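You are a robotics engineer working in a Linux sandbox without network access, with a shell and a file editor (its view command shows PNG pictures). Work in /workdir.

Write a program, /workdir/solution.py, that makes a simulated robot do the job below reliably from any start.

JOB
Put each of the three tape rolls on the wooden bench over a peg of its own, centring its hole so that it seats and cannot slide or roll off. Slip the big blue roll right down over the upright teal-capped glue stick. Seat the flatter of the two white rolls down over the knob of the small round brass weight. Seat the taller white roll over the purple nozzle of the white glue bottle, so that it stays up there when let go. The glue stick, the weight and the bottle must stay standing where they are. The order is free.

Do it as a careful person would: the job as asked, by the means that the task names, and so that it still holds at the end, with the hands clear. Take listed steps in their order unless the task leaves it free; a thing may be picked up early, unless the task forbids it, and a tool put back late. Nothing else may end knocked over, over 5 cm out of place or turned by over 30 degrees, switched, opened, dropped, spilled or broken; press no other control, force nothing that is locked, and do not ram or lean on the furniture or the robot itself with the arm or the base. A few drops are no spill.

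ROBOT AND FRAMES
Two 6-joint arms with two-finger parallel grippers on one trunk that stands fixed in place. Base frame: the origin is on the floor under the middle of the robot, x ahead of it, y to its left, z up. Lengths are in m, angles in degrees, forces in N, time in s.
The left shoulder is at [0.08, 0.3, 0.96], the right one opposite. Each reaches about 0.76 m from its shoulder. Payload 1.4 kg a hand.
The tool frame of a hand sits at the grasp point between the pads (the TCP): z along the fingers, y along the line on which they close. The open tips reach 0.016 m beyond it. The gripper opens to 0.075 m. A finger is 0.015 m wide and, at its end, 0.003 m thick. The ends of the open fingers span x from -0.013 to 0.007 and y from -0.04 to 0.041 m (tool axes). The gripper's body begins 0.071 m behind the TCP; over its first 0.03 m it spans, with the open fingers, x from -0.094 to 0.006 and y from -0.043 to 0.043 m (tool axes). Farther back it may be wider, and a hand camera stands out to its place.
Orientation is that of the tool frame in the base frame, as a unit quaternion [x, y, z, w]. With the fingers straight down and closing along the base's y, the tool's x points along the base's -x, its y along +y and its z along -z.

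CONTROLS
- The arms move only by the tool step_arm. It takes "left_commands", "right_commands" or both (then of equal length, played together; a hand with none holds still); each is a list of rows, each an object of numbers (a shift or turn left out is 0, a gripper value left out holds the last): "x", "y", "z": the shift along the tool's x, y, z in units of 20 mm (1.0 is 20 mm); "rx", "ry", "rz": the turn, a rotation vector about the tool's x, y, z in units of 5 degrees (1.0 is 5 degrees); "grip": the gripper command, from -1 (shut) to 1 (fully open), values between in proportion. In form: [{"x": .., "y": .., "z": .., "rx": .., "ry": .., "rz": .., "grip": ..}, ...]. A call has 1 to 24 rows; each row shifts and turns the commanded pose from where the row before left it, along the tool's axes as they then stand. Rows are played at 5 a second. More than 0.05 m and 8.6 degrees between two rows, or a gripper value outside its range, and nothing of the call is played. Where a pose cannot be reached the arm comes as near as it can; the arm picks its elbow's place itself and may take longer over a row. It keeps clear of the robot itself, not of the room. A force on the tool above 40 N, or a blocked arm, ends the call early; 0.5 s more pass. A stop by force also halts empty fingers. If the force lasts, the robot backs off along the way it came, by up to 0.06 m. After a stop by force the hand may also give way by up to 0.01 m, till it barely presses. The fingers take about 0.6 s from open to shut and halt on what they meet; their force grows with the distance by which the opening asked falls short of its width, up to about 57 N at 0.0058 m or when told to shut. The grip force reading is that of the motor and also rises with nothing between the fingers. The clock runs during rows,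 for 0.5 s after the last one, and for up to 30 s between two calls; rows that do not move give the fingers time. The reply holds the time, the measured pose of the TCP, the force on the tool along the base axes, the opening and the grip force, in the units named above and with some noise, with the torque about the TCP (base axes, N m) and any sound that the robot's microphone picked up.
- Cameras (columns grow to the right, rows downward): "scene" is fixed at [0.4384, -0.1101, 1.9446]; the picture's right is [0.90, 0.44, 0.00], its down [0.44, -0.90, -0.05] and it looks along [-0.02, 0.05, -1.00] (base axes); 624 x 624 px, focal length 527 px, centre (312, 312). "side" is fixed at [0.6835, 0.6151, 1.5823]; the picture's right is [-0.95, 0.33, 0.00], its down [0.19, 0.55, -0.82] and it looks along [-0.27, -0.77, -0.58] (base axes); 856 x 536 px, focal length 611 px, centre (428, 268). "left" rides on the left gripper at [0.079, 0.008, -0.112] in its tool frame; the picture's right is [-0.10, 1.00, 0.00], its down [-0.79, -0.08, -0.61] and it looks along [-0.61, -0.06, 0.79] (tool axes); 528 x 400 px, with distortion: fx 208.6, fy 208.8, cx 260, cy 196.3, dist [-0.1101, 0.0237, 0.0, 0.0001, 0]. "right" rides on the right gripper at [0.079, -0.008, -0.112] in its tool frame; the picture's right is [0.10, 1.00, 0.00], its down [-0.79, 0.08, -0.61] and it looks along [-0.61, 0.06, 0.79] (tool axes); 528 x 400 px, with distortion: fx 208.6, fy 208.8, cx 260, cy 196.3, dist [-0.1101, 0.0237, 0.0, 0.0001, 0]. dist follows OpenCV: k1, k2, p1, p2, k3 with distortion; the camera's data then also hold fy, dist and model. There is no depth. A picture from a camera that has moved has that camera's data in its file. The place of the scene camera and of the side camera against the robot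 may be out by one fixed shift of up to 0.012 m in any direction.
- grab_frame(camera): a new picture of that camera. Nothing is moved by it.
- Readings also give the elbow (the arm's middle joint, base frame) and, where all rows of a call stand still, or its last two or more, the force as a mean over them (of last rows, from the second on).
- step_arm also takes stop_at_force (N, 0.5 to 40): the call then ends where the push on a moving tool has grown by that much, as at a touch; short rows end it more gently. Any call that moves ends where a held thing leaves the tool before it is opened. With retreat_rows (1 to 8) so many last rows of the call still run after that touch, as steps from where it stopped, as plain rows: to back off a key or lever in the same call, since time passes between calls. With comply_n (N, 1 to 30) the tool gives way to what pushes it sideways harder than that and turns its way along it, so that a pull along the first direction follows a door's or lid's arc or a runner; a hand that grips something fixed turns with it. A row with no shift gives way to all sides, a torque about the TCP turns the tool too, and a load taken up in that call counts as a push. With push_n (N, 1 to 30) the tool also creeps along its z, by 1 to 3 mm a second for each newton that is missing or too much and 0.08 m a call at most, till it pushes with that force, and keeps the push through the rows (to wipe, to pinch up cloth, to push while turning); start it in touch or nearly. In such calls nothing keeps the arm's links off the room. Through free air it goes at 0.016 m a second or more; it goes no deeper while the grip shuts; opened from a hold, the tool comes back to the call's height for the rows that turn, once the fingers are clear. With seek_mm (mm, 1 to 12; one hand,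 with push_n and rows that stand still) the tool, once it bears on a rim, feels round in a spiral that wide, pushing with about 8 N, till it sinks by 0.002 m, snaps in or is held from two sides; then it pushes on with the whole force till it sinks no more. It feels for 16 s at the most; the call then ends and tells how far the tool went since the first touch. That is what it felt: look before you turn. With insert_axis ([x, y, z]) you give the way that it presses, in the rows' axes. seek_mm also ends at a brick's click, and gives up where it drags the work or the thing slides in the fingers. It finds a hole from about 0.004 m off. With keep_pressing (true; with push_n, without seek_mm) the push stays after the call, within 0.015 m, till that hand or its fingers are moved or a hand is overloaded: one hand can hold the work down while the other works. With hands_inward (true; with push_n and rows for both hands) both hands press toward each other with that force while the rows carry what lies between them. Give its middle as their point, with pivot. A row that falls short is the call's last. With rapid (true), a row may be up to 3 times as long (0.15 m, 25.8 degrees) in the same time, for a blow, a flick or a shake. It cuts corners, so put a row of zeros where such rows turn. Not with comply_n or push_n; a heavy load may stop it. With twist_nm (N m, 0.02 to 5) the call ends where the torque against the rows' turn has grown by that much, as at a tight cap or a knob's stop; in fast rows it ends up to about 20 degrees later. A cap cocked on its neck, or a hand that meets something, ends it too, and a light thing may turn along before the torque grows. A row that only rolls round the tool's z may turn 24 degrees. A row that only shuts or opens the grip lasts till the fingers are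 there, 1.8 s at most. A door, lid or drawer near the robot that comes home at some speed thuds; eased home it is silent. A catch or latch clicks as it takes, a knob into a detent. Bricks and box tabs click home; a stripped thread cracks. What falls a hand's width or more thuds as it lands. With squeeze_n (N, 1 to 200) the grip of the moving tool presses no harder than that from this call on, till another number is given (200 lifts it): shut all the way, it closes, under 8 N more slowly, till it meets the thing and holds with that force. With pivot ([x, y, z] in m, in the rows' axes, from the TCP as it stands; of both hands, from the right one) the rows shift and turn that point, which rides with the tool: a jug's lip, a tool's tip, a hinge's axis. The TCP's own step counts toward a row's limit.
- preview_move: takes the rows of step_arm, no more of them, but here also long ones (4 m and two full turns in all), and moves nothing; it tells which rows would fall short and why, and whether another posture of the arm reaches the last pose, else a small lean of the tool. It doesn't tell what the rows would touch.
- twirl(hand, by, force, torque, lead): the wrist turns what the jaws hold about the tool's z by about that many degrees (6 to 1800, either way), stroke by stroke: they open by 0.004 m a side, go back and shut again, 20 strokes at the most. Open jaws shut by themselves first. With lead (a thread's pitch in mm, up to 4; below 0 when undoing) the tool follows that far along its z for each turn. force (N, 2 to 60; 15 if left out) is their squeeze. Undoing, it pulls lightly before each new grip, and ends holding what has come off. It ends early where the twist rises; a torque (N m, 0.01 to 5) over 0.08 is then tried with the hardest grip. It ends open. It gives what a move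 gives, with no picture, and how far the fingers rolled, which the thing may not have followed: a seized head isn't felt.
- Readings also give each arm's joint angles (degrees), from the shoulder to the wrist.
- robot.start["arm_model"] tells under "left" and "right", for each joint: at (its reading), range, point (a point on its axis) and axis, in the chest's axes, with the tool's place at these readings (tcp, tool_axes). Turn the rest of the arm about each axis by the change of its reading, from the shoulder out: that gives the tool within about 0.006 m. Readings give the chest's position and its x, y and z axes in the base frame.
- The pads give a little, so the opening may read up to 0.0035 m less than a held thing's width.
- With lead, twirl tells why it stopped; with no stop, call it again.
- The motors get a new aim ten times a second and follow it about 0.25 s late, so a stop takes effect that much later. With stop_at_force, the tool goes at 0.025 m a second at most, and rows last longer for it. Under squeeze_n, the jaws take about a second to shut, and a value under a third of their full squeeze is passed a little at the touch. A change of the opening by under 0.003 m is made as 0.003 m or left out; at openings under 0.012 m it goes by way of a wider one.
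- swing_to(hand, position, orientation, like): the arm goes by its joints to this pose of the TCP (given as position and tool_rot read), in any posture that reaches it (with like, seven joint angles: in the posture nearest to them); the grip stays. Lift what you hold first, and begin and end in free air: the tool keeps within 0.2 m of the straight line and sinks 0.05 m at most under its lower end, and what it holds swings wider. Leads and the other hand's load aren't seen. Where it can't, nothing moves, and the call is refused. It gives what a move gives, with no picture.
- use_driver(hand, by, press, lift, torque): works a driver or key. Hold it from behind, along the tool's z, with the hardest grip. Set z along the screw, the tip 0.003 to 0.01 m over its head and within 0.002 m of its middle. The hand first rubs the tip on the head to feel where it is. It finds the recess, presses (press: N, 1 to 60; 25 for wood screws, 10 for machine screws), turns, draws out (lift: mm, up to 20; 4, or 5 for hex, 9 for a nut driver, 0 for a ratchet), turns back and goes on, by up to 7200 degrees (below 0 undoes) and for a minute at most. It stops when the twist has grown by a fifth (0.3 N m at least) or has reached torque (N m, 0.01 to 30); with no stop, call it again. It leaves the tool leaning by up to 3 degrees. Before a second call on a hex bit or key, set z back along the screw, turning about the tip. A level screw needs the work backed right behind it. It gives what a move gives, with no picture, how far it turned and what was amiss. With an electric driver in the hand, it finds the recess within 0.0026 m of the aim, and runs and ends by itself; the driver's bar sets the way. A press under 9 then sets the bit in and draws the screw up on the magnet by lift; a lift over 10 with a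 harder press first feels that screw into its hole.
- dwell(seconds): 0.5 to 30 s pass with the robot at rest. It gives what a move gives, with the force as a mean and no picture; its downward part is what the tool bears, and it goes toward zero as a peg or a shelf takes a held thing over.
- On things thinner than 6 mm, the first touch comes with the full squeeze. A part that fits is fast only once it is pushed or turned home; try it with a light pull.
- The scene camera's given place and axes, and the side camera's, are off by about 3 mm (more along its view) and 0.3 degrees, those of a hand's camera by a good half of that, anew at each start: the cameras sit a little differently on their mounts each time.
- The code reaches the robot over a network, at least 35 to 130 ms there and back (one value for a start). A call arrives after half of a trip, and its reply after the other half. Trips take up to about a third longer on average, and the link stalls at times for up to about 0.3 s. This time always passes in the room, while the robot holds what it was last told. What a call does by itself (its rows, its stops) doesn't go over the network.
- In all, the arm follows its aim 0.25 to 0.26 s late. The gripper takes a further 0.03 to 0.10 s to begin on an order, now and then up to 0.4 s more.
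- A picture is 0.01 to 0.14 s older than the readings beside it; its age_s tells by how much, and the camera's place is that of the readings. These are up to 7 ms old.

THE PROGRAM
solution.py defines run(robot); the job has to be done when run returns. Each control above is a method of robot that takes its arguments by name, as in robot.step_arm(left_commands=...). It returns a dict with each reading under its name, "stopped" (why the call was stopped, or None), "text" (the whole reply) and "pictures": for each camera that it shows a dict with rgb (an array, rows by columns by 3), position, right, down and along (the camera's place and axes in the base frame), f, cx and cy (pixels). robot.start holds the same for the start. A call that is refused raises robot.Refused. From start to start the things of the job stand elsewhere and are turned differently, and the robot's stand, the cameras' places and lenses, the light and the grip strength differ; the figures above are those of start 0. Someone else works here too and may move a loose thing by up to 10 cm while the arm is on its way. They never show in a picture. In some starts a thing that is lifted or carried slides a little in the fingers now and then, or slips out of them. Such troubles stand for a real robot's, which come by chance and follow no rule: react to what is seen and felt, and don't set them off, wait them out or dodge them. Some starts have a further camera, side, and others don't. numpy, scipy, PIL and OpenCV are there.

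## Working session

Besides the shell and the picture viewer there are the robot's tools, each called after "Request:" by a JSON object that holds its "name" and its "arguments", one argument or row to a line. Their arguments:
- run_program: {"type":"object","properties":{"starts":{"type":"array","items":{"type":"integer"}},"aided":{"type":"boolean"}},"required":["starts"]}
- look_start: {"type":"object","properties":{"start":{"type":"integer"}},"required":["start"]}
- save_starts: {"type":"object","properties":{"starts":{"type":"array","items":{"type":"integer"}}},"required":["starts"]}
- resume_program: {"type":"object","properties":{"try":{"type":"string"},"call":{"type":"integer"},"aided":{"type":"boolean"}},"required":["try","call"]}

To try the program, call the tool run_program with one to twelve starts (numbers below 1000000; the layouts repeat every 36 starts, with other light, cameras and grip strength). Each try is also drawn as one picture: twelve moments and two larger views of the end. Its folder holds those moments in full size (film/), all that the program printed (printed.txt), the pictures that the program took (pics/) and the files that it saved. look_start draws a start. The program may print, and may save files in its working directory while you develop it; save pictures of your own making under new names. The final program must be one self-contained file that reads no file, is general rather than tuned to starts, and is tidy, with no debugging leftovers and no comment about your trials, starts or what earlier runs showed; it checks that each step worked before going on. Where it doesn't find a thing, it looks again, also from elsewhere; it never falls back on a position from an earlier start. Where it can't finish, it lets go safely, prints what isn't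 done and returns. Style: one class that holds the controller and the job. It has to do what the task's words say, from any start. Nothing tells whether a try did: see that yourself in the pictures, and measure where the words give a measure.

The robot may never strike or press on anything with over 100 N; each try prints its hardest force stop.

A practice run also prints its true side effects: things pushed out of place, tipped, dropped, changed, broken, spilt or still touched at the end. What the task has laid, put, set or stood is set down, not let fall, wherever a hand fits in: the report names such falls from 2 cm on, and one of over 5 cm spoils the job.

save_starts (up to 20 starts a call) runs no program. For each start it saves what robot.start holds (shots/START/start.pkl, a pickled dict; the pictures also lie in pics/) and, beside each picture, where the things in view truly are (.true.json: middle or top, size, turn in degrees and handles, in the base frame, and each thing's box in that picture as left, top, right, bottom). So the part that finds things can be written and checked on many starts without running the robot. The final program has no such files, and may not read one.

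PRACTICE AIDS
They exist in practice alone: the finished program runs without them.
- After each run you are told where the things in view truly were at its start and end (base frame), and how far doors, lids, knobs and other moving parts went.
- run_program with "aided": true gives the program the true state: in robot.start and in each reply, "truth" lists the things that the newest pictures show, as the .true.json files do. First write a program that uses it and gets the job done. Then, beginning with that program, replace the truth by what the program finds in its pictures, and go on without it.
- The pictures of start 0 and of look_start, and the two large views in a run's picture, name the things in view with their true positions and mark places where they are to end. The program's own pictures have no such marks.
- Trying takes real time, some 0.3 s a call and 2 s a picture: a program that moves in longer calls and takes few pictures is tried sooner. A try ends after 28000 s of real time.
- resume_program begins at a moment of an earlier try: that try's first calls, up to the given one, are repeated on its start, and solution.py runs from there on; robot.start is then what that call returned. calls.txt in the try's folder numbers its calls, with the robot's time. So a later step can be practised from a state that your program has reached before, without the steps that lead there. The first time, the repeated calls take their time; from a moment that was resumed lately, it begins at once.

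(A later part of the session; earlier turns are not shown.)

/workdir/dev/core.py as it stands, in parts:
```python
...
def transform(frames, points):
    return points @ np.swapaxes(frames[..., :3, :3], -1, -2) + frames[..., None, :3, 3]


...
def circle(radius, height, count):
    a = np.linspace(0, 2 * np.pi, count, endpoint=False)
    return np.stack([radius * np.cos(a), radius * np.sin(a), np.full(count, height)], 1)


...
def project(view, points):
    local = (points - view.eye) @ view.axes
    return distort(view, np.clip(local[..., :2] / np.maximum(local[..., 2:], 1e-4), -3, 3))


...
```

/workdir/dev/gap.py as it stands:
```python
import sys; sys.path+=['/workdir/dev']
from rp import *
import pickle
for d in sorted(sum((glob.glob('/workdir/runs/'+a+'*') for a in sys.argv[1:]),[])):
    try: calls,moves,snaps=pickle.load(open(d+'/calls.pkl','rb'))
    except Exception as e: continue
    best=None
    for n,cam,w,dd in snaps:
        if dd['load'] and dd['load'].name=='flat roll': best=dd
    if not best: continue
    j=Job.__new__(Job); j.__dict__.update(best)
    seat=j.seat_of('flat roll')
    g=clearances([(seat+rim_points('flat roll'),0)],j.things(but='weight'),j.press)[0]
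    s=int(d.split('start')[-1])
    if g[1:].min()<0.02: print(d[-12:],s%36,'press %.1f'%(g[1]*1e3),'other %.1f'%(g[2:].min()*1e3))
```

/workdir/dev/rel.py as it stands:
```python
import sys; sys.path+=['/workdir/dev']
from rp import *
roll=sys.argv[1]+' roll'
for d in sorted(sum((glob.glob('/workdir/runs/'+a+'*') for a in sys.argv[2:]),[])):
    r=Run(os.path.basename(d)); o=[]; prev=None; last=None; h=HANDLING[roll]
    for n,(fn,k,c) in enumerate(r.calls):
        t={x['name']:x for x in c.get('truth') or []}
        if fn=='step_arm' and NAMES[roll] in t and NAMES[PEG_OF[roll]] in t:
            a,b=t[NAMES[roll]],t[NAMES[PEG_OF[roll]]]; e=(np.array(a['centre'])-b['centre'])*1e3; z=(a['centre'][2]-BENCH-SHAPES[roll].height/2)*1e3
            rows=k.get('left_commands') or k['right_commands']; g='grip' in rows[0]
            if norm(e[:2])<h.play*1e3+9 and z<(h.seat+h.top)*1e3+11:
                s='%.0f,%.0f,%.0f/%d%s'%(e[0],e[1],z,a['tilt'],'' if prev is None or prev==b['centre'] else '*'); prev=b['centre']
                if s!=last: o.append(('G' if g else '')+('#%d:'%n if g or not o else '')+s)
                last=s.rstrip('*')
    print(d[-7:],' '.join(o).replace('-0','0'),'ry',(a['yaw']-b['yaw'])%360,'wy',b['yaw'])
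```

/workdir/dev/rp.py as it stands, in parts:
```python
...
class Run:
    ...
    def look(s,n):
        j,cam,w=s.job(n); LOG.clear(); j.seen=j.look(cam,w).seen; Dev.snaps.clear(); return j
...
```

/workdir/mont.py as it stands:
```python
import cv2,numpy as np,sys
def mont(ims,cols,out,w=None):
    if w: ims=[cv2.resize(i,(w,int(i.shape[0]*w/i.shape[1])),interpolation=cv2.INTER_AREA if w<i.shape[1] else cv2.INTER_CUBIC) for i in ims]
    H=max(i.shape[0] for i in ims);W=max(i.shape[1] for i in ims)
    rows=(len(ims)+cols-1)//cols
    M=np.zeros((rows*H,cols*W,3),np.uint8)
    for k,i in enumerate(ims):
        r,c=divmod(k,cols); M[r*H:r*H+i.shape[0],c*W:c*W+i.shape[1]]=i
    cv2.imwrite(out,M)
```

```bash
cd /workdir && python3 dev/rel.py flat 035; python3 dev/gap.py 035; grep -c . runs/035_start231/log.txt; grep -E "STEP|PLAN|FAIL" runs/035_start231/log.txt | cut -c1-80 | tr '\n' ';'; cat runs/035_start231/printed.txt
```

```text
tart183 #29:-5,-3,55/13 -6,-2,50/12 -1,0,40/10 0,0,38/5 0,0,35/11 0,0,31/4 0,0,29/3 0,0,25/5 0,0,25/2 0,0,21/2 -4,0,21/1 -4,-1,21/2* G#42:-4,-1,21/0 ry 217.0 wy 133.0
tart231 #143:-5,-1,55/11 -6,-1,52/11 0,0,36/9 1,0,25/1 1,0,25/0* 1,0,25/1* 0,0,25/1 G#151:0,0,23/5 ry 124.0 wy 30.0
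tart235 #56:-6,3,51/13 -1,0,40/11 0,0,31/5 2,-2,24/3 1,-1,24/3 0,-1,24/3 -1,0,24/3 G#64:-1,0,23/5 ry 328.0 wy 138.0
tart267 #92:-6,-1,53/11 0,0,38/9 0,0,26/2 1,0,25/1* 1,0,25/1* 0,0,25/1* G#99:0,0,23/5 ry 124.0 wy 30.0
tart271 #56:-6,3,55/13 -6,3,53/13 -1,0,41/11 1,0,28/5 -1,0,24/3 0,1,24/2 0,1,24/3 -3,1,22/3* G#65:-3,0,21/0* ry 339.0 wy 137.0
tart303 #90:-6,-1,53/11 0,0,37/9 1,0,25/2 1,0,25/0 1,0,25/1 0,0,25/1 G#97:0,0,23/5 ry 125.0 wy 30.0
tart307 #56:-6,3,50/13 -5,2,51/13 -1,0,40/11 0,0,37/5 0,0,25/4 1,-1,24/3 0,0,24/3 -3,1,22/3* G#65:-3,1,21/0 ry 340.0 wy 136.0
tart339 #126:-5,-3,54/11 -7,-3,49/11 -5,-1,54/11 -1,0,39/9 0,0,25/2 1,0,25/1 0,0,25/1 0,0,25/1* G#136:0,0,21/0 ry 124.0 wy 30.0
035_start183 3 press 3.1 other 45.3
035_start231 15 press 14.3 other 93.9
035_start235 19 press 14.4 other 37.1
035_start267 15 press 2.6 other 93.8
035_start271 19 press 1.0 other 36.9
035_start303 15 press 0.4 other 93.9
035_start307 19 press 1.5 other 36.4
035_start339 15 press 0.5 other 92.8
198
STEP lift;STEP park;STEP lift;STEP park;STEP park;STEP park;PLAN blue roll left cost 14.1 pitch 48 heading -19 39.4s [('blue', '[5.2 0.3 0.4;STEP pick;STEP seat;STEP park;STEP park;STEP park;PLAN blue roll left cost 12.7 pitch 55 heading -30 13.6s [('blue', '[ 2.2 -0.2 -;STEP pick;STEP seat;STEP park;STEP park;STEP park;PLAN tall roll right cost 5.7 pitch 48 heading 35 2.0s [('blue', '[ 2.3 -1.9  0.;STEP pick;STEP seat;STEP park;STEP park;STEP park;PLAN flat roll right cost 19.2 pitch 54 heading 36 0.7s [('blue', '[ 1.8 -1.6  0;STEP pick;STEP seat;STEP park;STEP park;STEP park;calls 156 pics 47 t 329.0 real 369
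```

View /workdir/runs/035_start231/film.png

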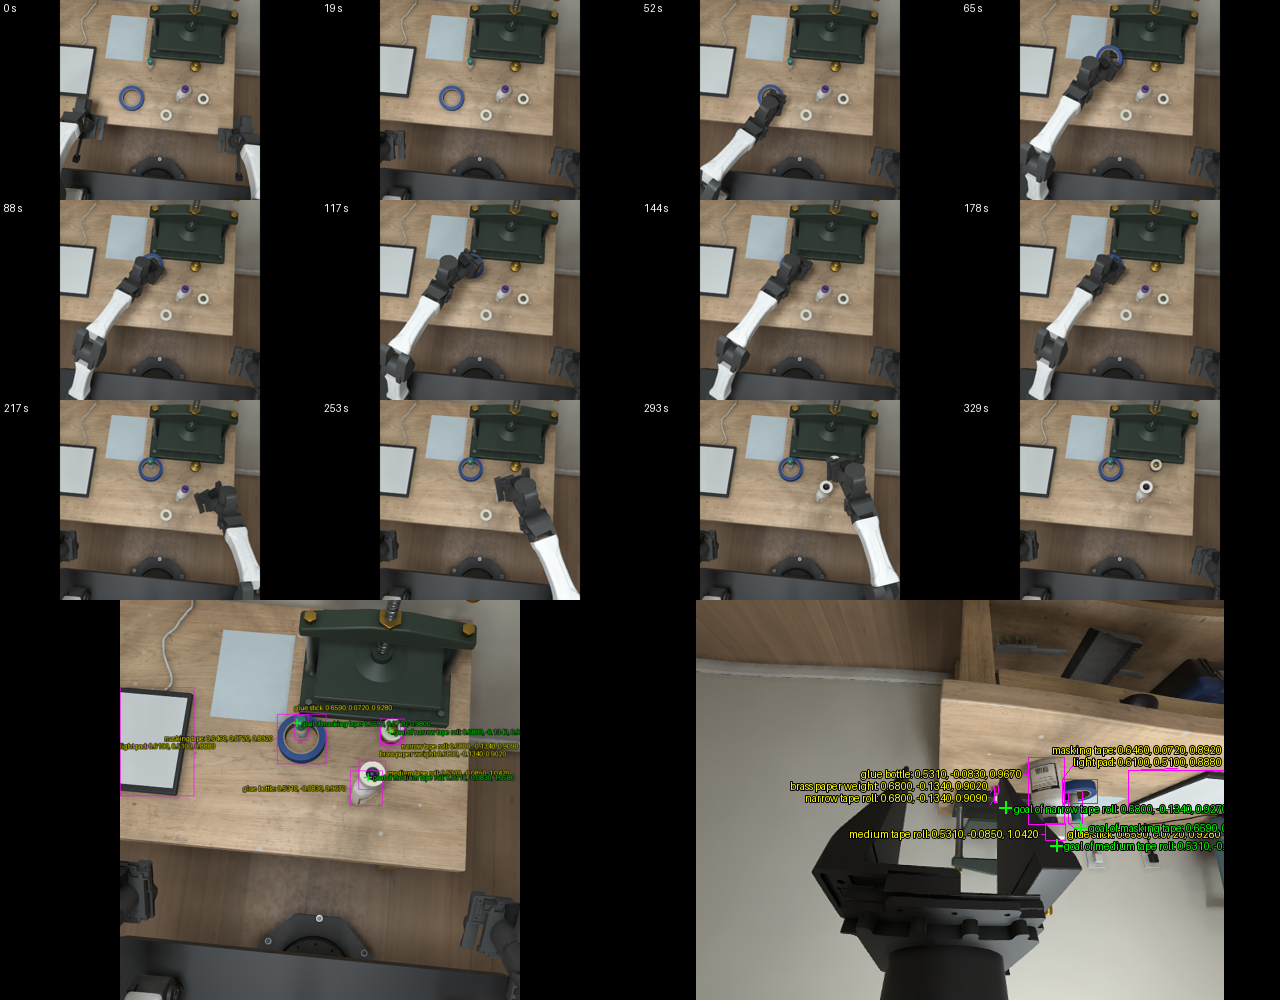

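```bash
cd /workdir && cat src/a_head.py
```

```text
"""Puts three tape rolls over their pegs: a glue stick, a brass weight and a glue bottle.

Rolls and pegs are round, so each is found by fitting the outline of its profile to a picture.
One Kalman filter holds their places together with the errors of the arms and the cameras.
A roll is gripped with the hand pitched forward as far as the reach to its peg asks, and is
lowered in short steps while the hand's camera watches both the roll and the peg.
"""
from functools import lru_cache, partial
from itertools import cycle, permutations, product
from types import SimpleNamespace as Record

import cv2
import numpy as np
from scipy.spatial.transform import Rotation

MM = 0.001
DEG = np.pi / 180
AHEAD, LEFT, UP = np.eye(3)
BENCH = 0.88
ARMS = ("left", "right")
PEG_OF = {"blue roll": "glue stick", "flat roll": "weight", "tall roll": "bottle"}
TWIN = {"flat roll": "tall roll", "tall roll": "flat roll"}
WHITES = set(TWIN)
THINGS = ("blue roll", "weight", "glue stick", "bottle", "tall roll", "flat roll")

SHARP, SMOOTH, FAINT = 1, 0, -1
SIDE, TOP = 0, 1


def in_metres(**lengths):
    return Record(**{name: length * MM for name, length in lengths.items()})


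def round_shape(colour, roughness, profile, paint, columns, body=None):
    """A solid of revolution, given in mm as (radius, height) pairs and true to its roughness.

    profile: its section, with how each corner shows. paint: circles that bear its colour.
    columns: cylinders that enclose it. body: section of a part that only hides other things.
    """
    profile = np.array(profile, float) * [MM, MM, 1]
    solids = [profile] + ([np.array(body) * MM] if body else [])
    return Record(colour=colour, profile=profile, solids=solids, columns=np.array(columns) * MM,
                  paint=np.array(paint) * [MM, MM, 1], radius=profile[:, 0].max(),
                  height=profile[:, 1].max(), roughness=roughness * MM)


SHAPES = {
    "blue roll": round_shape(
        "blue", 1.2,
        [(38, 0, SHARP), (55.9, 0, SHARP), (55.9, 24.8, SHARP), (41.1, 24.9, SHARP),
         (38, 24.9, SHARP), (38, 0, SHARP)],
        paint=[(48, 25, TOP), (56, 12, SIDE)], columns=[(56, 25)]),
    "flat roll": round_shape(
        "white", 0.7,
        [(12.5, 0, FAINT), (25.9, 0, SHARP), (26, 11.7, SHARP), (13.8, 11.8, SHARP),
         (12.5, 11.8, FAINT), (12.5, 0, FAINT)],
        paint=[(20, 12, TOP), (26, 6, SIDE)], columns=[(26, 12.5)]),
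    "tall roll": round_shape(
        "white", 0.7,
        [(12.4, 0, FAINT), (24.4, 0, SHARP), (24.7, 24.3, SHARP), (13, 24.4, SHARP),
         (12.4, 24.4, FAINT), (12.4, 0, FAINT)],
        paint=[(19, 24.6, TOP), (25, 7, SIDE), (25, 18, SIDE)], columns=[(25, 25)]),
    "weight": round_shape(
        "brass", 0.4,
        [(0, 0, SMOOTH), (24.4, 0, SMOOTH), (24.4, 1.6, SMOOTH), (24.6, 17.8, SMOOTH),
         (23.8, 18.9, SMOOTH), (6.4, 22.4, SMOOTH), (6, 31.9, SMOOTH), (11.5, 36.9, SMOOTH),
         (11.9, 40.2, SMOOTH), (11.2, 42.2, SMOOTH), (10, 43.1, SMOOTH), (0, 44, SMOOTH)],
        paint=[(17, 20.5, TOP), (6, 43.7, TOP), (24.6, 10, SIDE), (11.9, 39, SIDE)],
        columns=[(25, 21), (12, 44)]),
    "glue stick": round_shape(
        "teal", 0.4,
        [(0, 0, SMOOTH), (12, 0, SMOOTH), (12.6, 11.8, SMOOTH), (12.1, 14.2, SMOOTH),
         (12.2, 59.1, SHARP), (12.4, 94.1, SMOOTH), (10.7, 96, SMOOTH), (9.2, 96.6, SMOOTH),
         (0, 96.8, SMOOTH)],
        paint=[(7, 97, TOP), (12.4, 68, SIDE), (12.5, 85, SIDE)], columns=[(12.5, 97)]),
    "bottle": round_shape(
        "purple", 0.4,
        [(0, 133, SMOOTH), (14.4, 132.9, SHARP), (14.3, 147.7, SMOOTH), (7.3, 150.4, SMOOTH),
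         (3.3, 174.5, SMOOTH), (0, 175, SMOOTH)],
        paint=[(9, 150, TOP), (14.5, 140, SIDE), (5.6, 162, SIDE)],
        columns=[(33, 110), (24, 125), (15, 150), (7, 175)],
        body=[(0, 0), (32, 0), (32, 103), (13, 128), (13, 132), (0, 132)]),
}

# The screw press as boxes about its middle: half depth, half width, height.
PRESS = np.array([(112, 175, 24), (103, 140, 100), (28, 172, 245), (20, 152, 360)]) * MM
PRESS_TO_BENCH_EDGE = 0.455

# A finger in the tool frame: z, its two edges along x, and its thickness there.
FINGER = np.array([(16, -4, 6, 3), (5, -15, 7, 5), (-7, -26, 8, 7.5), (-21, -38, 9, 11.5),
                   (-38, -52, 10, 17), (-54, -95, 11, 22), (-66, -95, 12, 22)]) * MM
# The corners of a fingertip's outline, as the hand's camera sees it.
FINGERTIP = np.array([(-26.4, 0.9, -7.1), (-15.1, 0.2, 4.9), (-4.7, 0.3, 16.2), (5.5, 0.4, 16.2),
                      (5.7, 2.8, 16.5), (6, 4.8, 4.9), (4.9, 7.6, -7.2)]) * MM
FULL_OPENING = 0.075
PAD = np.array([1, 0, 10]) * MM
LOWER_TIP = np.array([6, 0, 16]) * MM
SQUEEZE = 25

# How each roll is handled, in mm. width: what the fingers close on; tip: height of their tips
# over its underside; approach, release: the openings; seat: its height on the peg; top: how far
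# the peg stands out over that; hover: the height over the seat from which it comes down;
# ledge: the radius that it rests on; play: its room round the peg; pivot: the height in its
# hole about which it is leant.
HANDLING = {
    "blue roll": in_metres(width=19, tip=5, approach=42, release=27,
                           seat=0, top=97, hover=128, ledge=56, play=25, pivot=12),
    "flat roll": in_metres(width=51, tip=2, approach=70, release=66,
                           seat=21, top=23.5, hover=44, ledge=13, play=0.6, pivot=0),
    "tall roll": in_metres(width=48, tip=5, approach=70, release=66,
                           seat=150, top=25, hover=46, ledge=14, play=5, pivot=0),
}
# Where the pads may pinch a roll: beyond its axis, beside it (the blue one by its wall), and
# higher than usual.
PINCHES = {"blue roll": np.array([(6, 45.5, 0), (6, -45.5, 0)]) * MM,
           "flat roll": np.array([(0, 0, 0), (-5.5, 0, 4)]) * MM,
           "tall roll": np.zeros((1, 3))}
ENTRY_LEAN = {"blue roll": 0, "flat roll": 7 * DEG, "tall roll": 0}
LEAN_PER_HEIGHT = 0.13 * DEG / MM
COST_LIMIT = 200
SURE = 0.6

SHOULDER = {"left": np.array([0.06, 0.3, 0.96]), "right": np.array([0.06, -0.3, 0.96])}
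JOINT_AXES = (UP, LEFT, LEFT, LEFT, AHEAD, UP)
LINKS = np.array([(20, 0, 0), (0, 0, 264), (0, 0, 252.24), (0, 0, 74), (0, 0, 0),
                  (44, 0, 166.3)]) * MM
JOINT_LIMITS = np.array([(-140, 140), (-86, 116), (9, 159), (-72, 99), (-86, 86),
                         (-116, 116)]) * DEG
JOINT_SLACK = np.array([0.22, 0.78, 0.55, 0.42, 0.28, 0.22]) * DEG
LEAST_STEP = np.array([0.05, 0.05, 0.07, 0.1, 0.2, 0.4]) * DEG

# What the filter estimates, with the standard deviations that it starts from.
CAMERA_ERRORS = {"shift": [8 * MM] * 3, "turn": [0.3 * DEG] * 3}
ARM_ERRORS = {"shift": np.array([1.5, 1.5, 2.8]) * MM, "turn": [0.25 * DEG] * 3,
              "base": [10 * MM] * 3, "joints": np.array([0.7, 0.9, 0.9, 3.5, 2.5, 2.5]) * DEG,
              "sag": np.array([0, 2, 2, 4, 0, 0]) * DEG,
              "wobble": np.array([0.1, 0.1, 0.2, 0.2, 0.15, 0.15]) * DEG, "drift": [0.5 * MM] * 3}


# ---------------------------------------------------------------- geometry

def norm(v):
    return np.linalg.norm(v, axis=-1)


def unit(v):
    return v / np.maximum(norm(v), 1e-12)[..., None]


def turn(vector):
    matrices = Rotation.from_rotvec(np.reshape(vector, (-1, 3))).as_matrix()
    return matrices.reshape(*np.shape(vector), 3)


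def turn_about(axis, angles):
    return turn(np.multiply.outer(angles, axis))


def turn_of(matrix):
    return Rotation.from_matrix(matrix).as_rotvec()


def tilt_to(axis):
    """The shortest rotation that takes the vertical to this axis."""
    return turn(unit(np.cross(UP, axis)) * tilt_of(axis))


def tilt_of(axis):
    return np.arccos(np.clip(axis[2], -1, 1))


def pose(position=(0, 0, 0), rotation=np.eye(3)):
    shape = np.broadcast_shapes(np.shape(position)[:-1], np.shape(rotation)[:-2])
    frames = np.tile(np.eye(4), (*shape, 1, 1))
    frames[..., :3, :3], frames[..., :3, 3] = rotation, position
    return frames


def swivel(axis, angles):
    return pose(rotation=turn_about(axis, angles))


def transform(frames, points):
    return points @ np.swapaxes(frames[..., :3, :3], -1, -2) + frames[..., None, :3, 3]


def straight_path(start, end, stride, fewest=0):
    """Poses from start to end, at most a stride apart and closer together near the ends."""
    shift, twist = (end - start)[:3, 3], turn_of(end[:3, :3] @ start[:3, :3].T)
    count = int(max(1.5 * norm(shift) / stride, 0.3 * norm(twist) / DEG, fewest)) + 1
    share = np.arange(1, count + 1)[:, None] / count
    share = share * share * (3 - 2 * share)
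    return pose(start[:3, 3] + share * shift, turn(share * twist) @ start[:3, :3])


def circle(radius, height, count):
    a = np.linspace(0, 2 * np.pi, count, endpoint=False)
    return np.stack([radius * np.cos(a), radius * np.sin(a), np.full(count, height)], 1)


def cone(tilt, count):
    return circle(np.sin(tilt), np.cos(tilt), count)


def grid(*axes):
    return np.stack(np.meshgrid(*axes, indexing="ij"), -1).reshape(-1, len(axes))


def placed(name, foot, axis=UP):
    """A thing at a pose: the middle of its underside and the direction of its axis."""
    return Record(name=name, shape=SHAPES[name], foot=np.array(foot, float), axis=np.array(axis))


def hides(thing, eye, points):
    """Which of the points the thing hides from the eye."""
    frame = tilt_to(thing.axis)
    start = (points - thing.foot) @ frame
    ray = unit(eye - points) @ frame
    hit = np.zeros(len(points), bool)
    for solid in thing.shape.solids:
        r0, z0 = solid[:-1, 0], solid[:-1, 1]
        dr, dz = np.diff(solid[:, 0]), np.diff(solid[:, 1])
        dz = np.where(np.abs(dz) < 1e-5, 1e-5, dz)
        radius, slope = r0 + dr / dz * (start[:, 2:] - z0), dr / dz * ray[:, 2:]
        a = (ray[:, :2] ** 2).sum(1)[:, None] - slope ** 2
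        b = (ray[:, :2] * start[:, :2]).sum(1)[:, None] - radius * slope
        root = b * b - a * ((start[:, :2] ** 2).sum(1)[:, None] - radius ** 2)
        for sign in (-1, 1):
            t = (sign * np.sqrt(np.maximum(root, 0)) - b) / np.where(a == 0, 1e-12, a)
            share = (start[:, 2:] + t * ray[:, 2:] - z0) / dz
            hit |= ((root > 0) & (t > 0.6 * MM) & (t < norm(eye - points)[:, None])
                    & (share >= 0) & (share <= 1)).any(1)
    return hit
```

```bash
cd /workdir && cat src/b_vision.py; cat dev/gap.py; cat dev/rp.py
```

```text
# ---------------------------------------------------------------- pictures

def make_view(picture):
    u, _, vt = np.linalg.svd(np.array([picture[k] for k in ("right", "down", "along")], float).T)
    dist = picture.get("dist")
    rgb = np.ascontiguousarray(picture["rgb"], np.uint8)
    return Record(rgb=rgb, eye=np.array(picture["position"], float), axes=u @ vt,
                  focal=np.array([picture["f"], picture.get("fy", picture["f"])], float),
                  centre=np.array([picture["cx"], picture["cy"]], float) - 0.5,
                  dist=np.zeros(5) if dist is None else np.array(dist, float),
                  covered=np.zeros(rgb.shape[:2], np.uint8))


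def distort(view, xy):
    k1, k2, p1, p2, k3 = view.dist
    x, y = xy[..., 0], xy[..., 1]
    r2 = x * x + y * y
    gain = 1 + r2 * (k1 + r2 * (k2 + r2 * k3))
    bent = [x * gain + 2 * p1 * x * y + p2 * (r2 + 2 * x * x),
            y * gain + 2 * p2 * x * y + p1 * (r2 + 2 * y * y)]
    return np.stack(bent, -1) * view.focal + view.centre


def undistort(view, pixels):
    xy = (pixels - view.centre) / view.focal
    for _ in range(25):
        xy = xy + 0.8 * (pixels - distort(view, xy)) / view.focal
    return xy


def project(view, points):
    local = (points - view.eye) @ view.axes
    return distort(view, np.clip(local[..., :2] / np.maximum(local[..., 2:], 1e-4), -3, 3))


def in_camera(view, point, covariance):
    return (point - view.eye) @ view.axes, view.axes.T @ covariance @ view.axes


def pixel_values(image, pixels):
    index = np.rint(pixels).astype(int)
    return image[index[..., 1].clip(0, image.shape[0] - 1),
                 index[..., 0].clip(0, image.shape[1] - 1)]


def in_sight(view, points, others=()):
    """Which points lie in the picture, hidden neither by the robot nor by the other things."""
    pixels = project(view, points)
    seen = ((pixels > 3) & (pixels < np.array(view.covered.shape[::-1]) - 4)).all(-1)
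    seen &= pixel_values(view.covered, pixels) == 0
    for other in others:
        seen &= ~hides(other, view.eye, points)
    return seen


def wood_colour(view, things):
    """The colour of the bench top in this picture, if enough of it shows."""
    points = grid(np.arange(0.42, 0.68, 0.01), np.arange(-0.25, 0.3, 0.01), [BENCH])
    colours = pixel_values(view.rgb, project(view, points[in_sight(view, points, things)]))
    colours = colours[colours[:, 0] < 250]
    return np.median(colours, axis=0) + 1.0 if len(colours) > 60 else None


def analyse(view, wood):
    """Adds maps of colour and of edge strength to a view; the bench sets the white balance."""
    def above(value, low, high):
        return np.clip((value - low) / (high - low), 0, 1)

    image = view.rgb.astype(np.float32)
    view.lab = cv2.GaussianBlur(cv2.cvtColor(image / 255, cv2.COLOR_RGB2Lab), (0, 0), 0.6)
    view.lab *= np.float32([1, 1.5, 1.5])
    image = cv2.GaussianBlur(image, (0, 0), 0.7)
    r, g, b = cv2.split(image * np.float32(1 if wood is None else [200, 165, 135] / wood) + 4)
    view.colours = {
        "blue": above(b / r, 1.25, 1.5) * above(b / g, 1.15, 1.3) * above(g / r, 0.95, 1.1),
        "teal": above(g / r, 1.2, 1.45) * above(b / r, 1.1, 1.3) * above(g / b, 0.8, 0.9),
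        "purple": above(b / g, 1.2, 1.45) * above(r / g, 1.05, 1.2),
        "brass": above(g / b, 1.45, 1.75) * above(r / g, 0.95, 1.05),
        "green": above(g / r, 0.95, 1.03) * above(g / b, 1.0, 1.08) * above(-r, -140, -115),
        "white": above(b / r, 0.71, 0.77) * above(r / b, 0.8, 0.9) * above(g, 75, 105),
    }
    dx, dy = (cv2.Sobel(view.lab, -1, *order) / 8 for order in ((1, 0), (0, 1)))
    slopes = [norm(dx * np.float32(np.cos(a)) + dy * np.float32(np.sin(a)))
              for a in np.arange(8) * np.pi / 8]
    view.edges = np.stack([cv2.GaussianBlur(s / (s + 4), (0, 0), 0.6) for s in slopes])


def straight_edges(view):
    """The straight edges in a view, each as the rays (camera axes) to its two ends."""
    height, width = view.covered.shape
    cx, cy = view.centre
    span = undistort(view, np.array([[0, cy], [width - 1, cy], [cx, 0], [cx, height - 1]]))
    low, high, step = span.min(0), span.max(0), 1 / (1.3 * view.focal[0])
    plane = np.stack(np.meshgrid(*(np.arange(low[i], high[i], step) for i in (0, 1))), -1)
    grey = cv2.remap(cv2.cvtColor(view.rgb, cv2.COLOR_RGB2GRAY), np.float32(distort(view, plane)),
                     None, cv2.INTER_CUBIC, borderMode=cv2.BORDER_REPLICATE)
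    ends = cv2.createLineSegmentDetector().detect(grey)[0]
    ends = np.zeros((0, 2, 2)) if ends is None else ends.reshape(-1, 2, 2).astype(float)
    ends = ends[norm(ends[:, 0] - ends[:, 1]) > 16] * step + low
    share = np.linspace(0.1, 0.9, 5)[:, None]
    along = distort(view, ends[:, :1] * share + ends[:, 1:] * (1 - share))
    ends = ends[pixel_values(view.covered, along).mean(1) < 0.3]
    return unit(np.concatenate([ends, np.ones((len(ends), 2, 1))], -1))


def room_axes(view):
    """The directions along which the furniture's edges run, from an overhead view."""
    rays = straight_edges(view) @ view.axes.T
    run = np.diff(rays[..., :2] / rays[..., 2:], axis=1)[:, 0]
    tried = np.arange(-45, 45, 0.1) * DEG
    miss = (np.arctan2(run[:, 1], run[:, 0]) - tried[:, None] + 45 * DEG) % (90 * DEG) - 45 * DEG
    return turn_about(UP, tried[(np.exp(-(miss / DEG) ** 2) @ norm(run)).argmax()])


def square_to_room(view, room, doubt):
    """The turn of the camera that lines its straight edges up with the room, and its covariance."""
    ends = straight_edges(view)
    normal, middle = np.cross(ends[:, 0], ends[:, 1]), unit(ends.sum(1))
    noise = np.hypot(0.002, 1.2 / (norm(normal) * view.focal[0]) ** 1.5)
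    rows, axes, prior = np.arange(len(ends)), view.axes, np.eye(3) / (5 * DEG) ** 2
    for slack in np.r_[np.geomspace(max(doubt, 0.5 * DEG), 0.15 * DEG, 14), 0, 0, 0]:
        planes = unit(normal) @ axes.T
        lever = np.sqrt(np.maximum(1 - (middle @ axes.T @ room) ** 2, 1e-4))
        misses = planes @ room / lever
        nearest = np.abs(misses).argmin(1)
        miss, lever = misses[rows, nearest], lever[rows, nearest]
        slope = np.cross(planes, room.T[nearest]) / lever[:, None]
        sigma = np.hypot(noise, slack)
        weight = (lever > 0.2) / (sigma * (1 + (miss / sigma / 2) ** 2)) ** 2
        information = (slope.T * weight) @ slope + prior
        pull = slope.T @ (weight * miss) + prior @ turn_of(axes @ view.axes.T)
        axes = turn(-np.linalg.solve(information, pull)) @ axes
    if (np.abs(miss) < 3 * noise).sum() < 20:
        return None
    return turn_of(axes @ view.axes.T), 4 * np.linalg.inv(information)


def outline(view, thing):
    """Points and tangents along the thing's silhouette and sharp edges, as the view sees them."""
    profile, frame = thing.shape.profile, tilt_to(thing.axis)
    eye = (view.eye - thing.foot) @ frame
    out, bearing = max(np.hypot(eye[0], eye[1]), 1e-6), np.arctan2(eye[1], eye[0])
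    distance = norm(eye - profile[:, 1].mean() * UP)
    spacing = 1.5 * max(distance, 0.08) / view.focal[0]
    sides = np.diff(profile[:, :2], axis=0)
    normals = unit(sides[:, ::-1] * [1, -1])
    points, tangents = [], []
    for i, (r, z, kind) in enumerate(profile[:-1]):
        if r > 0 and kind != FAINT:
            ring = circle(r, z, max(8, int(2 * np.pi * r / spacing)))
            toward = np.stack([ring[:, :2] @ eye[:2] / r - r, eye[2] - ring[:, 2]]) / distance
            before, after = normals[[i - 1, i]] @ toward > 0.035
            ring = ring[before | after if kind == SHARP else before != after]
            points.append(ring)
            tangents.append(np.cross(UP, ring) / r)
        if normals[i, 0] > 0.3:
            cosine = (r - normals[i, 1] / normals[i, 0] * (eye[2] - z)) / out
            count = round(norm(sides[i]) * out / distance / spacing)
            if abs(cosine) < 1 and count:
                section = profile[i, :2] + np.outer((np.arange(count) + 0.5) / count, sides[i])
                for a in bearing + np.arccos(cosine) * np.array([-1, 1]):
                    plane = np.array([[np.cos(a), np.sin(a), 0], UP])
                    points.append(section @ plane)
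                    tangents.append(np.tile(unit(sides[i]) @ plane, (count, 1)))
    points = np.concatenate(points) @ frame.T + thing.foot
    shown = ~hides(thing, view.eye, points)
    return points[shown], np.concatenate(tangents)[shown] @ frame.T


def picture_normals(view, points, tangents):
    along = unit(project(view, points + 0.1 * MM * tangents) - project(view, points))
    return along[:, ::-1] * [1, -1]


def crossing_rates(view, points, normals):
    """By how many pixels the points move along their normals for a shift along each axis."""
    motion = project(view, points + 1e-5 * np.eye(3)[:, None]) - project(view, points)
    return (motion * normals).sum(-1).T / 1e-5


def visible_outline(view, thing, others):
    """The outline's points in sight, their normals in the picture, and their share of it."""
    points, tangents = outline(view, thing)
    seen = in_sight(view, points, others)
    share = seen.sum() / max(len(seen), 1)
    return points[seen], picture_normals(view, points[seen], tangents[seen]), share


def visible_paint(view, thing, others):
    """Points that show the thing's colour: those on its top and sides that face the camera."""
    frame, paint = tilt_to(thing.axis), thing.shape.paint
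    points = np.concatenate([circle(r, z, 20) for r, z, _ in paint]) @ frame.T + thing.foot
    normals = np.concatenate([circle(TOP - face, face, 20) for face in paint[:, 2]])
    points = points[(normals @ frame.T * unit(view.eye - points)).sum(1) > 0.4]
    return points[in_sight(view, points, [thing, *others])]


def nearest_edges(view, pixels, normals, reach):
    """How far along each normal the picture has an edge (pixels), its strength and its weight."""
    steps = np.arange(-round(2 * reach) - 2, round(2 * reach) + 3) / 2
    lines = pixels[:, None] + normals[:, None] * steps[:, None]
    across = (normals[:, ::-1] * [1, -1])[:, None]
    shades = sum(cv2.remap(view.lab, np.float32(lines + k * across), None, cv2.INTER_CUBIC,
                           borderMode=cv2.BORDER_REPLICATE) for k in (-1, 0, 1)) / 3
    slope, steps = norm(shades[:, 2:] - shades[:, :-2]), steps[2:-2]
    before, at, after = slope[:, :-2], slope[:, 1:-1], slope[:, 2:]
    merit = np.where((at >= before) & (at > after), at * np.exp(-(steps / reach) ** 2), 0)
    best = np.arange(len(pixels)), merit.argmax(1)
    bend = np.minimum(before[best] - 2 * at[best] + after[best], -1e-6)
    miss = steps[best[1]] + np.clip(0.25 * (before[best] - after[best]) / bend, -0.5, 0.5)
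    strength = at[best] * (merit[best] > 0)
    return miss, strength, (np.minimum(strength / 6, 1) / (1 + (3 * miss / reach) ** 2) / 0.4) ** 2


def find_fingers(view, tool, opening):
    """Where the hand's own picture shows its grasp point, and the covariance. None if unclear."""
    corners = (FINGERTIP + opening / 2 * LEFT) * np.array([[[1, 1, 1]], [[1, -1, 1]]])
    starts, sides = corners[:, :-1], np.diff(corners, axis=1)
    points = transform(tool, np.linspace(starts + sides / 8, starts + sides * 7 / 8, 4))
    tangents = np.broadcast_to(unit(sides) @ tool[:3, :3].T, points.shape)
    points, shift = points.reshape(-1, 3), np.zeros(3)
    normals = picture_normals(view, points, tangents.reshape(-1, 3))
    slope = crossing_rates(view, points, normals)
    for reach in (7, 7, 5, 4, 3, 2, 1.5, 1.5):
        miss, strength, weight = nearest_edges(view, project(view, points + shift), normals, reach)
        covariance = np.linalg.inv((slope.T * weight) @ slope + np.eye(3) / MM ** 2)
        shift += covariance @ slope.T @ (weight * miss)
    if np.mean((np.abs(miss) < 0.6) & (strength > 3)) < 0.7:
        return None
    ray = unit(tool[:3, 3] - view.eye)
    return tool[:3, 3] + shift, covariance + (0.05 * np.eye(3) + 4 * np.outer(ray, ray)) * MM ** 2


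def rough_fit(view, thing, spread, others):
    """Shifts the thing, within the covariance spread, to where edges and colour agree best."""
    points, normals, _ = visible_outline(view, thing, others)
    if len(points) < 12:
        return thing
    points, normals = (a[::1 + len(points) // 120] for a in (points, normals))
    motion = crossing_rates(view, points, normals)
    root = 3.3 * np.linalg.cholesky(spread)
    squares, directions = np.linalg.eigh(root.T @ motion.T @ motion @ root / len(points))
    counts = np.minimum(np.sqrt(np.maximum(squares, 0)) / 0.8 + 0.5, [3, 18, 24]).astype(int)
    trials = grid(*(np.arange(-n, n + 1) / max(n, 1) for n in counts))
    trials = trials[norm(trials) <= 1.01]
    shifts = (trials @ (root @ directions).T)[:, None]
    slant = np.rint(np.arctan2(normals[:, 1], normals[:, 0]) * 8 / np.pi).astype(int) % 8
    moved = project(view, points + shifts)
    merit = sum(pixel_values(view.edges[k], moved[:, slant == k]).sum(1) for k in range(8))
    merit = merit / len(points) - 0.04 * norm(trials) ** 2
    paint = visible_paint(view, thing, others)
    if len(paint):
        colour = view.colours[thing.shape.colour]
        merit += 0.4 * pixel_values(colour, project(view, paint + shifts)).mean(1)
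    return placed(thing.name, thing.foot + shifts[merit.argmax(), 0], thing.axis)


def fit(view, guess, spread, others=(), tilt_doubt=1e-4, slack=2 * MM):
    """Fits a thing's outline to the picture near a guess. None if too little of it is in sight.

    The result also has its covariance, the share of its outline in sight, the share of that
    which lies on edges (support), how well its colour matches, and whether it counts as found.
    """
    thing = rough_fit(view, guess, spread, others)
    start = thing.foot
    prior = np.eye(5) / tilt_doubt ** 2
    prior[:3, :3] = np.linalg.inv(4 * spread + np.eye(3) * slack ** 2)
    for reach in (4, 3.3, 2.7, 2, 2, 2):
        points, normals, share = visible_outline(view, thing, others)
        if len(points) < 16 or share < 0.2:
            return None
        ray = points.mean(0) - view.eye
        pixel = norm(ray) / view.focal[0]
        leeway = max(thing.shape.roughness / pixel, 0.75)
        miss, strength, weight = nearest_edges(view, project(view, points), normals, reach * leeway)
        slope, hinges = crossing_rates(view, points, normals), tilt_to(thing.axis)[:, :2]
        slope = np.hstack([slope, np.cross(points - thing.foot, slope) @ hinges])
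        covariance = np.linalg.inv((slope.T * weight) @ slope + prior)
        gone = np.r_[thing.foot - start, np.cross(guess.axis, thing.axis) @ hinges]
        step = covariance @ (slope.T @ (weight * miss) - prior @ gone)
        thing = placed(thing.name, thing.foot + step[:3], turn(hinges @ step[3:]) @ thing.axis)
    paint = project(view, visible_paint(view, thing, others))
    colours = pixel_values(view.colours[thing.shape.colour], paint)
    size_doubt = np.hypot(0.15 * pixel, 0.8 * thing.shape.roughness)
    thing.covariance = (covariance[:3, :3] + np.eye(3) * (0.2 * pixel) ** 2
                        + np.outer(ray, ray) * (size_doubt / thing.shape.radius) ** 2)
    thing.share = share
    thing.support = np.mean((np.abs(miss) < leeway) * np.clip(strength - 1, 0, 1))
    thing.match = colours.mean() if len(colours) else 0.0
    chance = (9 - 6 * thing.match) * leeway / len(points)
    thing.found = thing.support > 0.65 - 0.03 * thing.match + chance
    return thing


def poses_askew(view, guess):
    """Poses along the line of sight in which a roll leans on something, or lies on top of it."""
    shape = guess.shape
    ray = guess.foot + guess.axis * shape.height / 2 - view.eye
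    for tilt, count, height in ((0, 1, 0), (0, 1, 0.02), (15, 6, 0), (32, 10, 0)):
        middle = BENCH + height + shape.height / 2 + shape.radius * np.sin(tilt * DEG)
        middle = view.eye + ray * np.clip((middle - view.eye[2]) / ray[2], 0.8, 1.2)
        for axis in cone(tilt * DEG, count):
            yield placed(guess.name, middle - axis * shape.height / 2, axis)


def fits_askew(view, guesses, others):
    """The good fits of a roll that is free to tilt."""
    spread = np.diag([7 * MM, 7 * MM, 5 * MM]) ** 2
    fits = (fit(view, guess, spread, others, 8 * DEG) for guess in guesses)
    return [f for f in fits if f and f.support > 0.76 and f.share > 0.6
            and f.foot[2] - f.shape.radius * norm(f.axis[:2]) > BENCH - 0.02]


def search(view, name):
    """Places on the bench where a thing's colour shows in about its form, best first."""
    shape = SHAPES[name]
    colour = view.colours[shape.colour] * (view.covered == 0)
    colour[[0, -1]], colour[:, [0, -1]] = 0, 0
    feet = grid(np.arange(0.3, 0.95, 0.004), np.arange(-0.5, 0.6, 0.004), [BENCH])
    feet = feet[unit(view.eye - feet)[:, 2] > np.sin(13 * DEG)]
    radius, level, _ = shape.paint[0]
    for count, least in ((4, 0.2), (16, 0.45)):
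        merit = pixel_values(colour, project(view, feet[:, None] + circle(radius, level, count)))
        feet, merit = feet[merit.mean(1) > least], merit.mean(1)[merit.mean(1) > least]
    blanks = [circle(shape.radius + 8 * MM, level, 16)]
    if name in PEG_OF:
        blanks.append(circle(0.6 * shape.profile[0, 0], level, 8))
    for blank in blanks:
        merit = merit - 0.6 * pixel_values(colour, project(view, feet[:, None] + blank)).mean(1)
    guesses = []
    while len(feet) and merit.max() > 0.2 and len(guesses) < 8:
        foot = feet[merit.argmax()]
        guesses.append(placed(name, foot))
        apart = norm(feet - foot) > 0.025
        feet, merit = feet[apart], merit[apart]
    return guesses


def find_press(view, room):
    """The middle of the screw press, from the front of its dark green base. None if unseen."""
    step = 2 * MM
    xs, ys = np.arange(0.45, 1.1, step), np.arange(-0.6, 0.6, step)
    points = grid(xs, ys, [BENCH]) @ room.T
    seen = in_sight(view, points).reshape(len(xs), len(ys))
    pixels = project(view, points).reshape(len(xs), len(ys), 2)
    green = np.float32((2 * pixel_values(view.colours["green"], pixels) - 1) * seen)
    light = np.where(seen, np.log(pixel_values(view.lab, pixels)[..., 0] + 40), np.nan)
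    ahead, across = np.float32(np.nan_to_num(np.gradient(light)))
    rim = 15
    area, front, sides = np.zeros((3, rim + 35, round(2 * PRESS[0, 1] / step) + 1), np.float32)
    area[:rim], area[rim:], front[rim], sides[rim:, 0], sides[rim:, -1] = -1, 1, -100, -100, 100
    merit = sum(cv2.matchTemplate(image, pattern, cv2.TM_CCORR)
                for image, pattern in ((green, area), (ahead, front), (across, sides)))
    i, j = np.unravel_index(merit.argmax(), merit.shape)
    if merit[i, j] < 0.3 * area.size:
        return None
    return room @ [xs[i + rim] + PRESS[0, 0], ys[j] + PRESS[0, 1], BENCH]
import sys; sys.path+=['/workdir/dev']
from rp import *
import pickle
for d in sorted(sum((glob.glob('/workdir/runs/'+a+'*') for a in sys.argv[1:]),[])):
    try: calls,moves,snaps=pickle.load(open(d+'/calls.pkl','rb'))
    except Exception as e: continue
    best=None
    for n,cam,w,dd in snaps:
        if dd['load'] and dd['load'].name=='flat roll': best=dd
    if not best: continue
    j=Job.__new__(Job); j.__dict__.update(best)
    seat=j.seat_of('flat roll')
    g=clearances([(seat+rim_points('flat roll'),0)],j.things(but='weight'),j.press)[0]
    s=int(d.split('start')[-1])
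    if g[1:].min()<0.02: print(d[-12:],s%36,'press %.1f'%(g[1]*1e3),'other %.1f'%(g[2:].min()*1e3))
import sys,os,glob,copy; sys.path+=['/workdir']
from solution import *
import solution as S
from mont import *
class Refused(Exception): pass
class Run:
    def __init__(s,name):
        s.dir='/workdir/runs/'+name; d=pickle.load(open(s.dir+'/calls.pkl','rb')); s.calls,s.moves=d[:2]; s.snaps={x[0]:x[1:] for x in d[2]} if len(d)>2 else {}
        files=[f for f in sorted(glob.glob(s.dir+'/pics/*.png'),key=lambda f:int(os.path.basename(f).split('_')[0])) if not os.path.basename(f).startswith('000')]
        s.file=dict(zip([i for i,c in enumerate(s.calls) if c[0]=='grab_frame'],files))
        s.Refused=Refused; s.i=0; s.start=s.reply(0)
    def reply(s,i):
        r=copy.deepcopy(s.calls[i][2])
        for c,p in r['pictures'].items(): p['rgb']=cv2.imread(s.file[i] if i else f'{s.dir}/pics/000_{c}.png')[...,::-1]
        return r
    def nxt(s,**k): s.i+=1; return s.reply(s.i)
    step_arm=grab_frame=nxt
    def job(s,n):
        cam,wanted,d=s.snaps[n]; j=Dev.__new__(Dev); j.__dict__.update(copy.deepcopy(d)); s.i=n-1
        j.__dict__.setdefault('unsettled',d.get('released')); j.__dict__.setdefault('handled',set(PEG_OF))
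        if j.load and not hasattr(j.load,'pinched'):
            k=n
            while any(m<k for m in s.snaps) and s.snaps[max(m for m in s.snaps if m<k)][2]['load']: k=max(m for m in s.snaps if m<k)
            g=s.snaps[k][2]['load'].grasp.copy(); j.load.pinched=transform(g,PAD[None])[0]
        j.robot=Spy(s); j.robot.n=n-1; j.chi=[]
        for c in s.calls[:n+1]:
            for x in c[2].get('truth') or []: j.robot.truth[x['name']]=x
        return j,cam,wanted
    def look(s,n):
        j,cam,w=s.job(n); LOG.clear(); j.seen=j.look(cam,w).seen; Dev.snaps.clear(); return j
def draw(j,zoom=1,box=None,dots=True):
    v=j.view; im=v.rgb[...,::-1]
    x0,y0,w,h=box or (0,0,im.shape[1],im.shape[0])
    im=cv2.resize(cv2.copyMakeBorder(im,200,200,200,200,0)[y0+200:y0+h+200,x0+200:x0+w+200],None,fx=zoom,fy=zoom,interpolation=cv2.INTER_CUBIC)
    if dots:
      for t in j.things()+([j.carried()] if j.load else []):
        P,N,_=visible_outline(v,t,[o for o in j.screens(t.name) if o.name!=t.name])
        for p in project(v,P)[::1 if zoom>2 else 2]: cv2.circle(im,tuple(np.int32(((p+.5-[x0,y0])*zoom-.5)*16)),16 if zoom>2 else 8,(0,255,0) if t.name in j.seen else (0,0,255),-1,cv2.LINE_AA,4)
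    cv2.putText(im,str(j.robot.n),(4,16),0,.5,(255,0,255),1)
    return im
if __name__=='__main__':
    r=Run(sys.argv[1]); mode=sys.argv[2]; ims=[]
    for n in map(int,sys.argv[3:]):
        j=r.look(n)
        if 'v' in mode: print('\n'.join(LOG))
        ims.append(draw(j,4,(190,100,130,130) if j.view.camera=='right' else (200,100,130,130),'n' not in mode) if 'z' in mode else draw(j,dots='n' not in mode))
    mont(ims,min(3,len(ims)),'/workdir/v/a.png',520 if len(ims)>2 else None)
```

```bash
cd /workdir && cat > dev/pr1.py <<'EOF'
import sys; sys.path+=['/workdir/dev']
from rp import *
import pickle
rows={}
for d in sorted(sum((glob.glob('/workdir/runs/'+a+'*') for a in sys.argv[1:]),[])):
    try: calls,moves,snaps=pickle.load(open(d+'/calls.pkl','rb'))
    except Exception as e: continue
    s=int(d.split('start')[-1])
    tr=[x for c in calls for x in (c[2].get('truth') or []) if 'press' in x['name']]
    vals=[]
    for n,cam,w,dd in snaps:
        p=dd['press']
        if p[1,3]>5: continue
        v=tuple(np.round((p[:3,3]-(np.array(tr[0]['centre']) if tr else 0))@p[:3,:3]*1e3)[:2].astype(int))
        if not vals or vals[-1][1]!=v: vals.append((n,v))
    print(d[-12:],s%36,tr[0]['name'] if tr else None,' '.join(f'#{n}:{v[0]},{v[1]}' for n,v in vals))
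EOF
python3 dev/pr1.py 035 034 033
```

```text
33_start1008 0 right press bench drawer #6:212,-215 #11:210,-219 #22:208,-221
33_start1009 1 right press bench drawer #6:224,-227 #11:216,-223 #23:214,-223 #51:214,-221 #69:214,-223
33_start1010 2 right press bench drawer #6:204,-223 #11:208,-225 #40:210,-225 #69:210,-227
33_start1011 3 right press bench drawer #6:210,-235 #11:214,-229 #23:214,-231 #26:226,-229 #42:212,-229 #54:214,-229
33_start1012 4 right press bench drawer #6:208,-230 #12:208,-224 #24:208,-226 #43:208,-224 #105:210,-224 #123:208,-224
33_start1013 5 right press bench drawer #6:210,-214 #11:208,-220 #24:206,-220 #67:208,-220
33_start1014 6 right press bench drawer #6:212,-232 #11:218,-230 #22:218,-224 #43:218,-230 #54:216,-224 #72:218,-230 #87:216,-230 #101:218,-224
33_start1015 7 right press bench drawer #6:214,-217 #11:214,-221 #23:216,-221 #53:214,-223 #81:214,-221
33_start1016 8 right press bench drawer #6:210,-217 #11:222,-219 #24:222,-225 #40:214,-219 #53:216,-225 #72:220,-217 #85:216,-225
33_start1017 9 right press bench drawer #6:206,-223 #11:208,-219 #22:206,-219 #73:206,-221 #85:206,-219
33_start1018 10 right press bench drawer #6:210,-211 #11:218,-213 #44:220,-213
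33_start1019 11 right press bench drawer #6:218,-214 #11:212,-220 #22:210,-220 #42:208,-220 #72:210,-220 #84:208,-220
34_start1020 12 right press bench drawer #6:206,-223 #11:208,-223 #57:208,-225
34_start1021 13 right press bench drawer #6:201,-219 #11:207,-221 #23:205,-221 #41:207,-221
34_start1022 14 right press bench drawer #6:218,-225 #42:220,-225
34_start1023 15 right press bench drawer #6:218,-216 #22:218,-218
34_start1024 16 right press bench drawer #6:216,-227 #11:214,-225 #43:212,-223 #71:210,-223
34_start1025 17 right press bench drawer #6:212,-217 #11:212,-219 #43:214,-219 #54:212,-219 #72:214,-219
34_start1026 18 right press bench drawer #6:210,-226 #11:216,-222 #22:214,-222 #41:216,-228 #52:216,-230
34_start1027 19 right press bench drawer #6:211,-226 #11:209,-224 #22:205,-222 #41:205,-224
34_start1028 20 right press bench drawer #6:212,-219 #11:214,-223 #22:214,-227 #42:216,-223 #72:216,-225 #87:216,-229
34_start1029 21 right press bench drawer #6:217,-218 #11:209,-220 #22:207,-220 #52:205,-220 #74:207,-220
34_start1030 22 right press bench drawer #6:218,-216 #11:216,-218 #23:218,-218 #79:218,-220 #90:218,-218
34_start1031 23 right press bench drawer #6:215,-227 #11:215,-225 #25:215,-227 #28:473,-331 #52:215,-229 #95:215,-231
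035_start183 3 right press bench drawer #6:218,-212 #11:216,-218 #23:218,-218 #25:216,-218 #51:216,-216
035_start231 15 right press bench drawer #6:220,-223 #11:218,-221 #22:216,-223 #59:214,-229 #96:214,-223 #139:226,-223
035_start235 19 right press bench drawer #6:213,-224 #11:223,-220 #22:209,-218 #52:221,-218 #72:221,-220 #83:221,-218
035_start267 15 right press bench drawer #6:214,-226 #11:216,-226 #24:214,-228 #43:212,-228 #88:212,-220
035_start271 19 right press bench drawer #6:222,-224 #11:214,-222 #22:210,-222 #41:208,-222 #73:208,-224
035_start303 15 right press bench drawer #6:216,-220 #11:214,-220 #22:212,-220
035_start307 19 right press bench drawer #6:217,-227 #11:211,-225 #22:209,-225 #52:209,-223 #73:209,-225
035_start339 15 right press bench drawer #6:208,-223 #11:210,-225 #22:210,-219 #121:208,-221 #142:208,-219
```

```bash
cd /workdir && cat > dev/pr2.py <<'EOF'
import sys; sys.path+=['/workdir/dev']
from rp import *
ims=[]
for a in sys.argv[1:]:
    name,n=a.split(':'); n=int(n); r=Run(name.replace('_','_start'))
    n=max(m for m in r.snaps if m<n and r.snaps[m][0]=='scene')
    j=r.look(n); v=j.view
    box=transform(j.press,np.array([[-.112,-.175,0],[-.112,.175,0],[.112,.175,0],[.112,-.175,0]]))
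    px=project(v,box); c=px[:2].mean(0).astype(int); z=3
    x0,y0=c[0]-110,c[1]-70
    im=cv2.resize(cv2.copyMakeBorder(v.rgb[...,::-1],300,300,300,300,0)[y0+300:y0+420,x0+300:x0+520],None,fx=z,fy=z,interpolation=cv2.INTER_CUBIC)
    for p in px: cv2.circle(im,tuple(np.int32((p+.5-[x0,y0])*z)),3,(0,0,255),-1)
    cv2.putText(im,a+f' {n}',(4,16),0,.5,(255,0,255),1)
    ims.append(im)
mont(ims,2,'/workdir/v/a.png',None)
EOF
python3 dev/pr2.py 035_231:139 035_231:96 035_235:52 035_235:22 034_1031:28 033_1011:26
```

```text
(no output)
```

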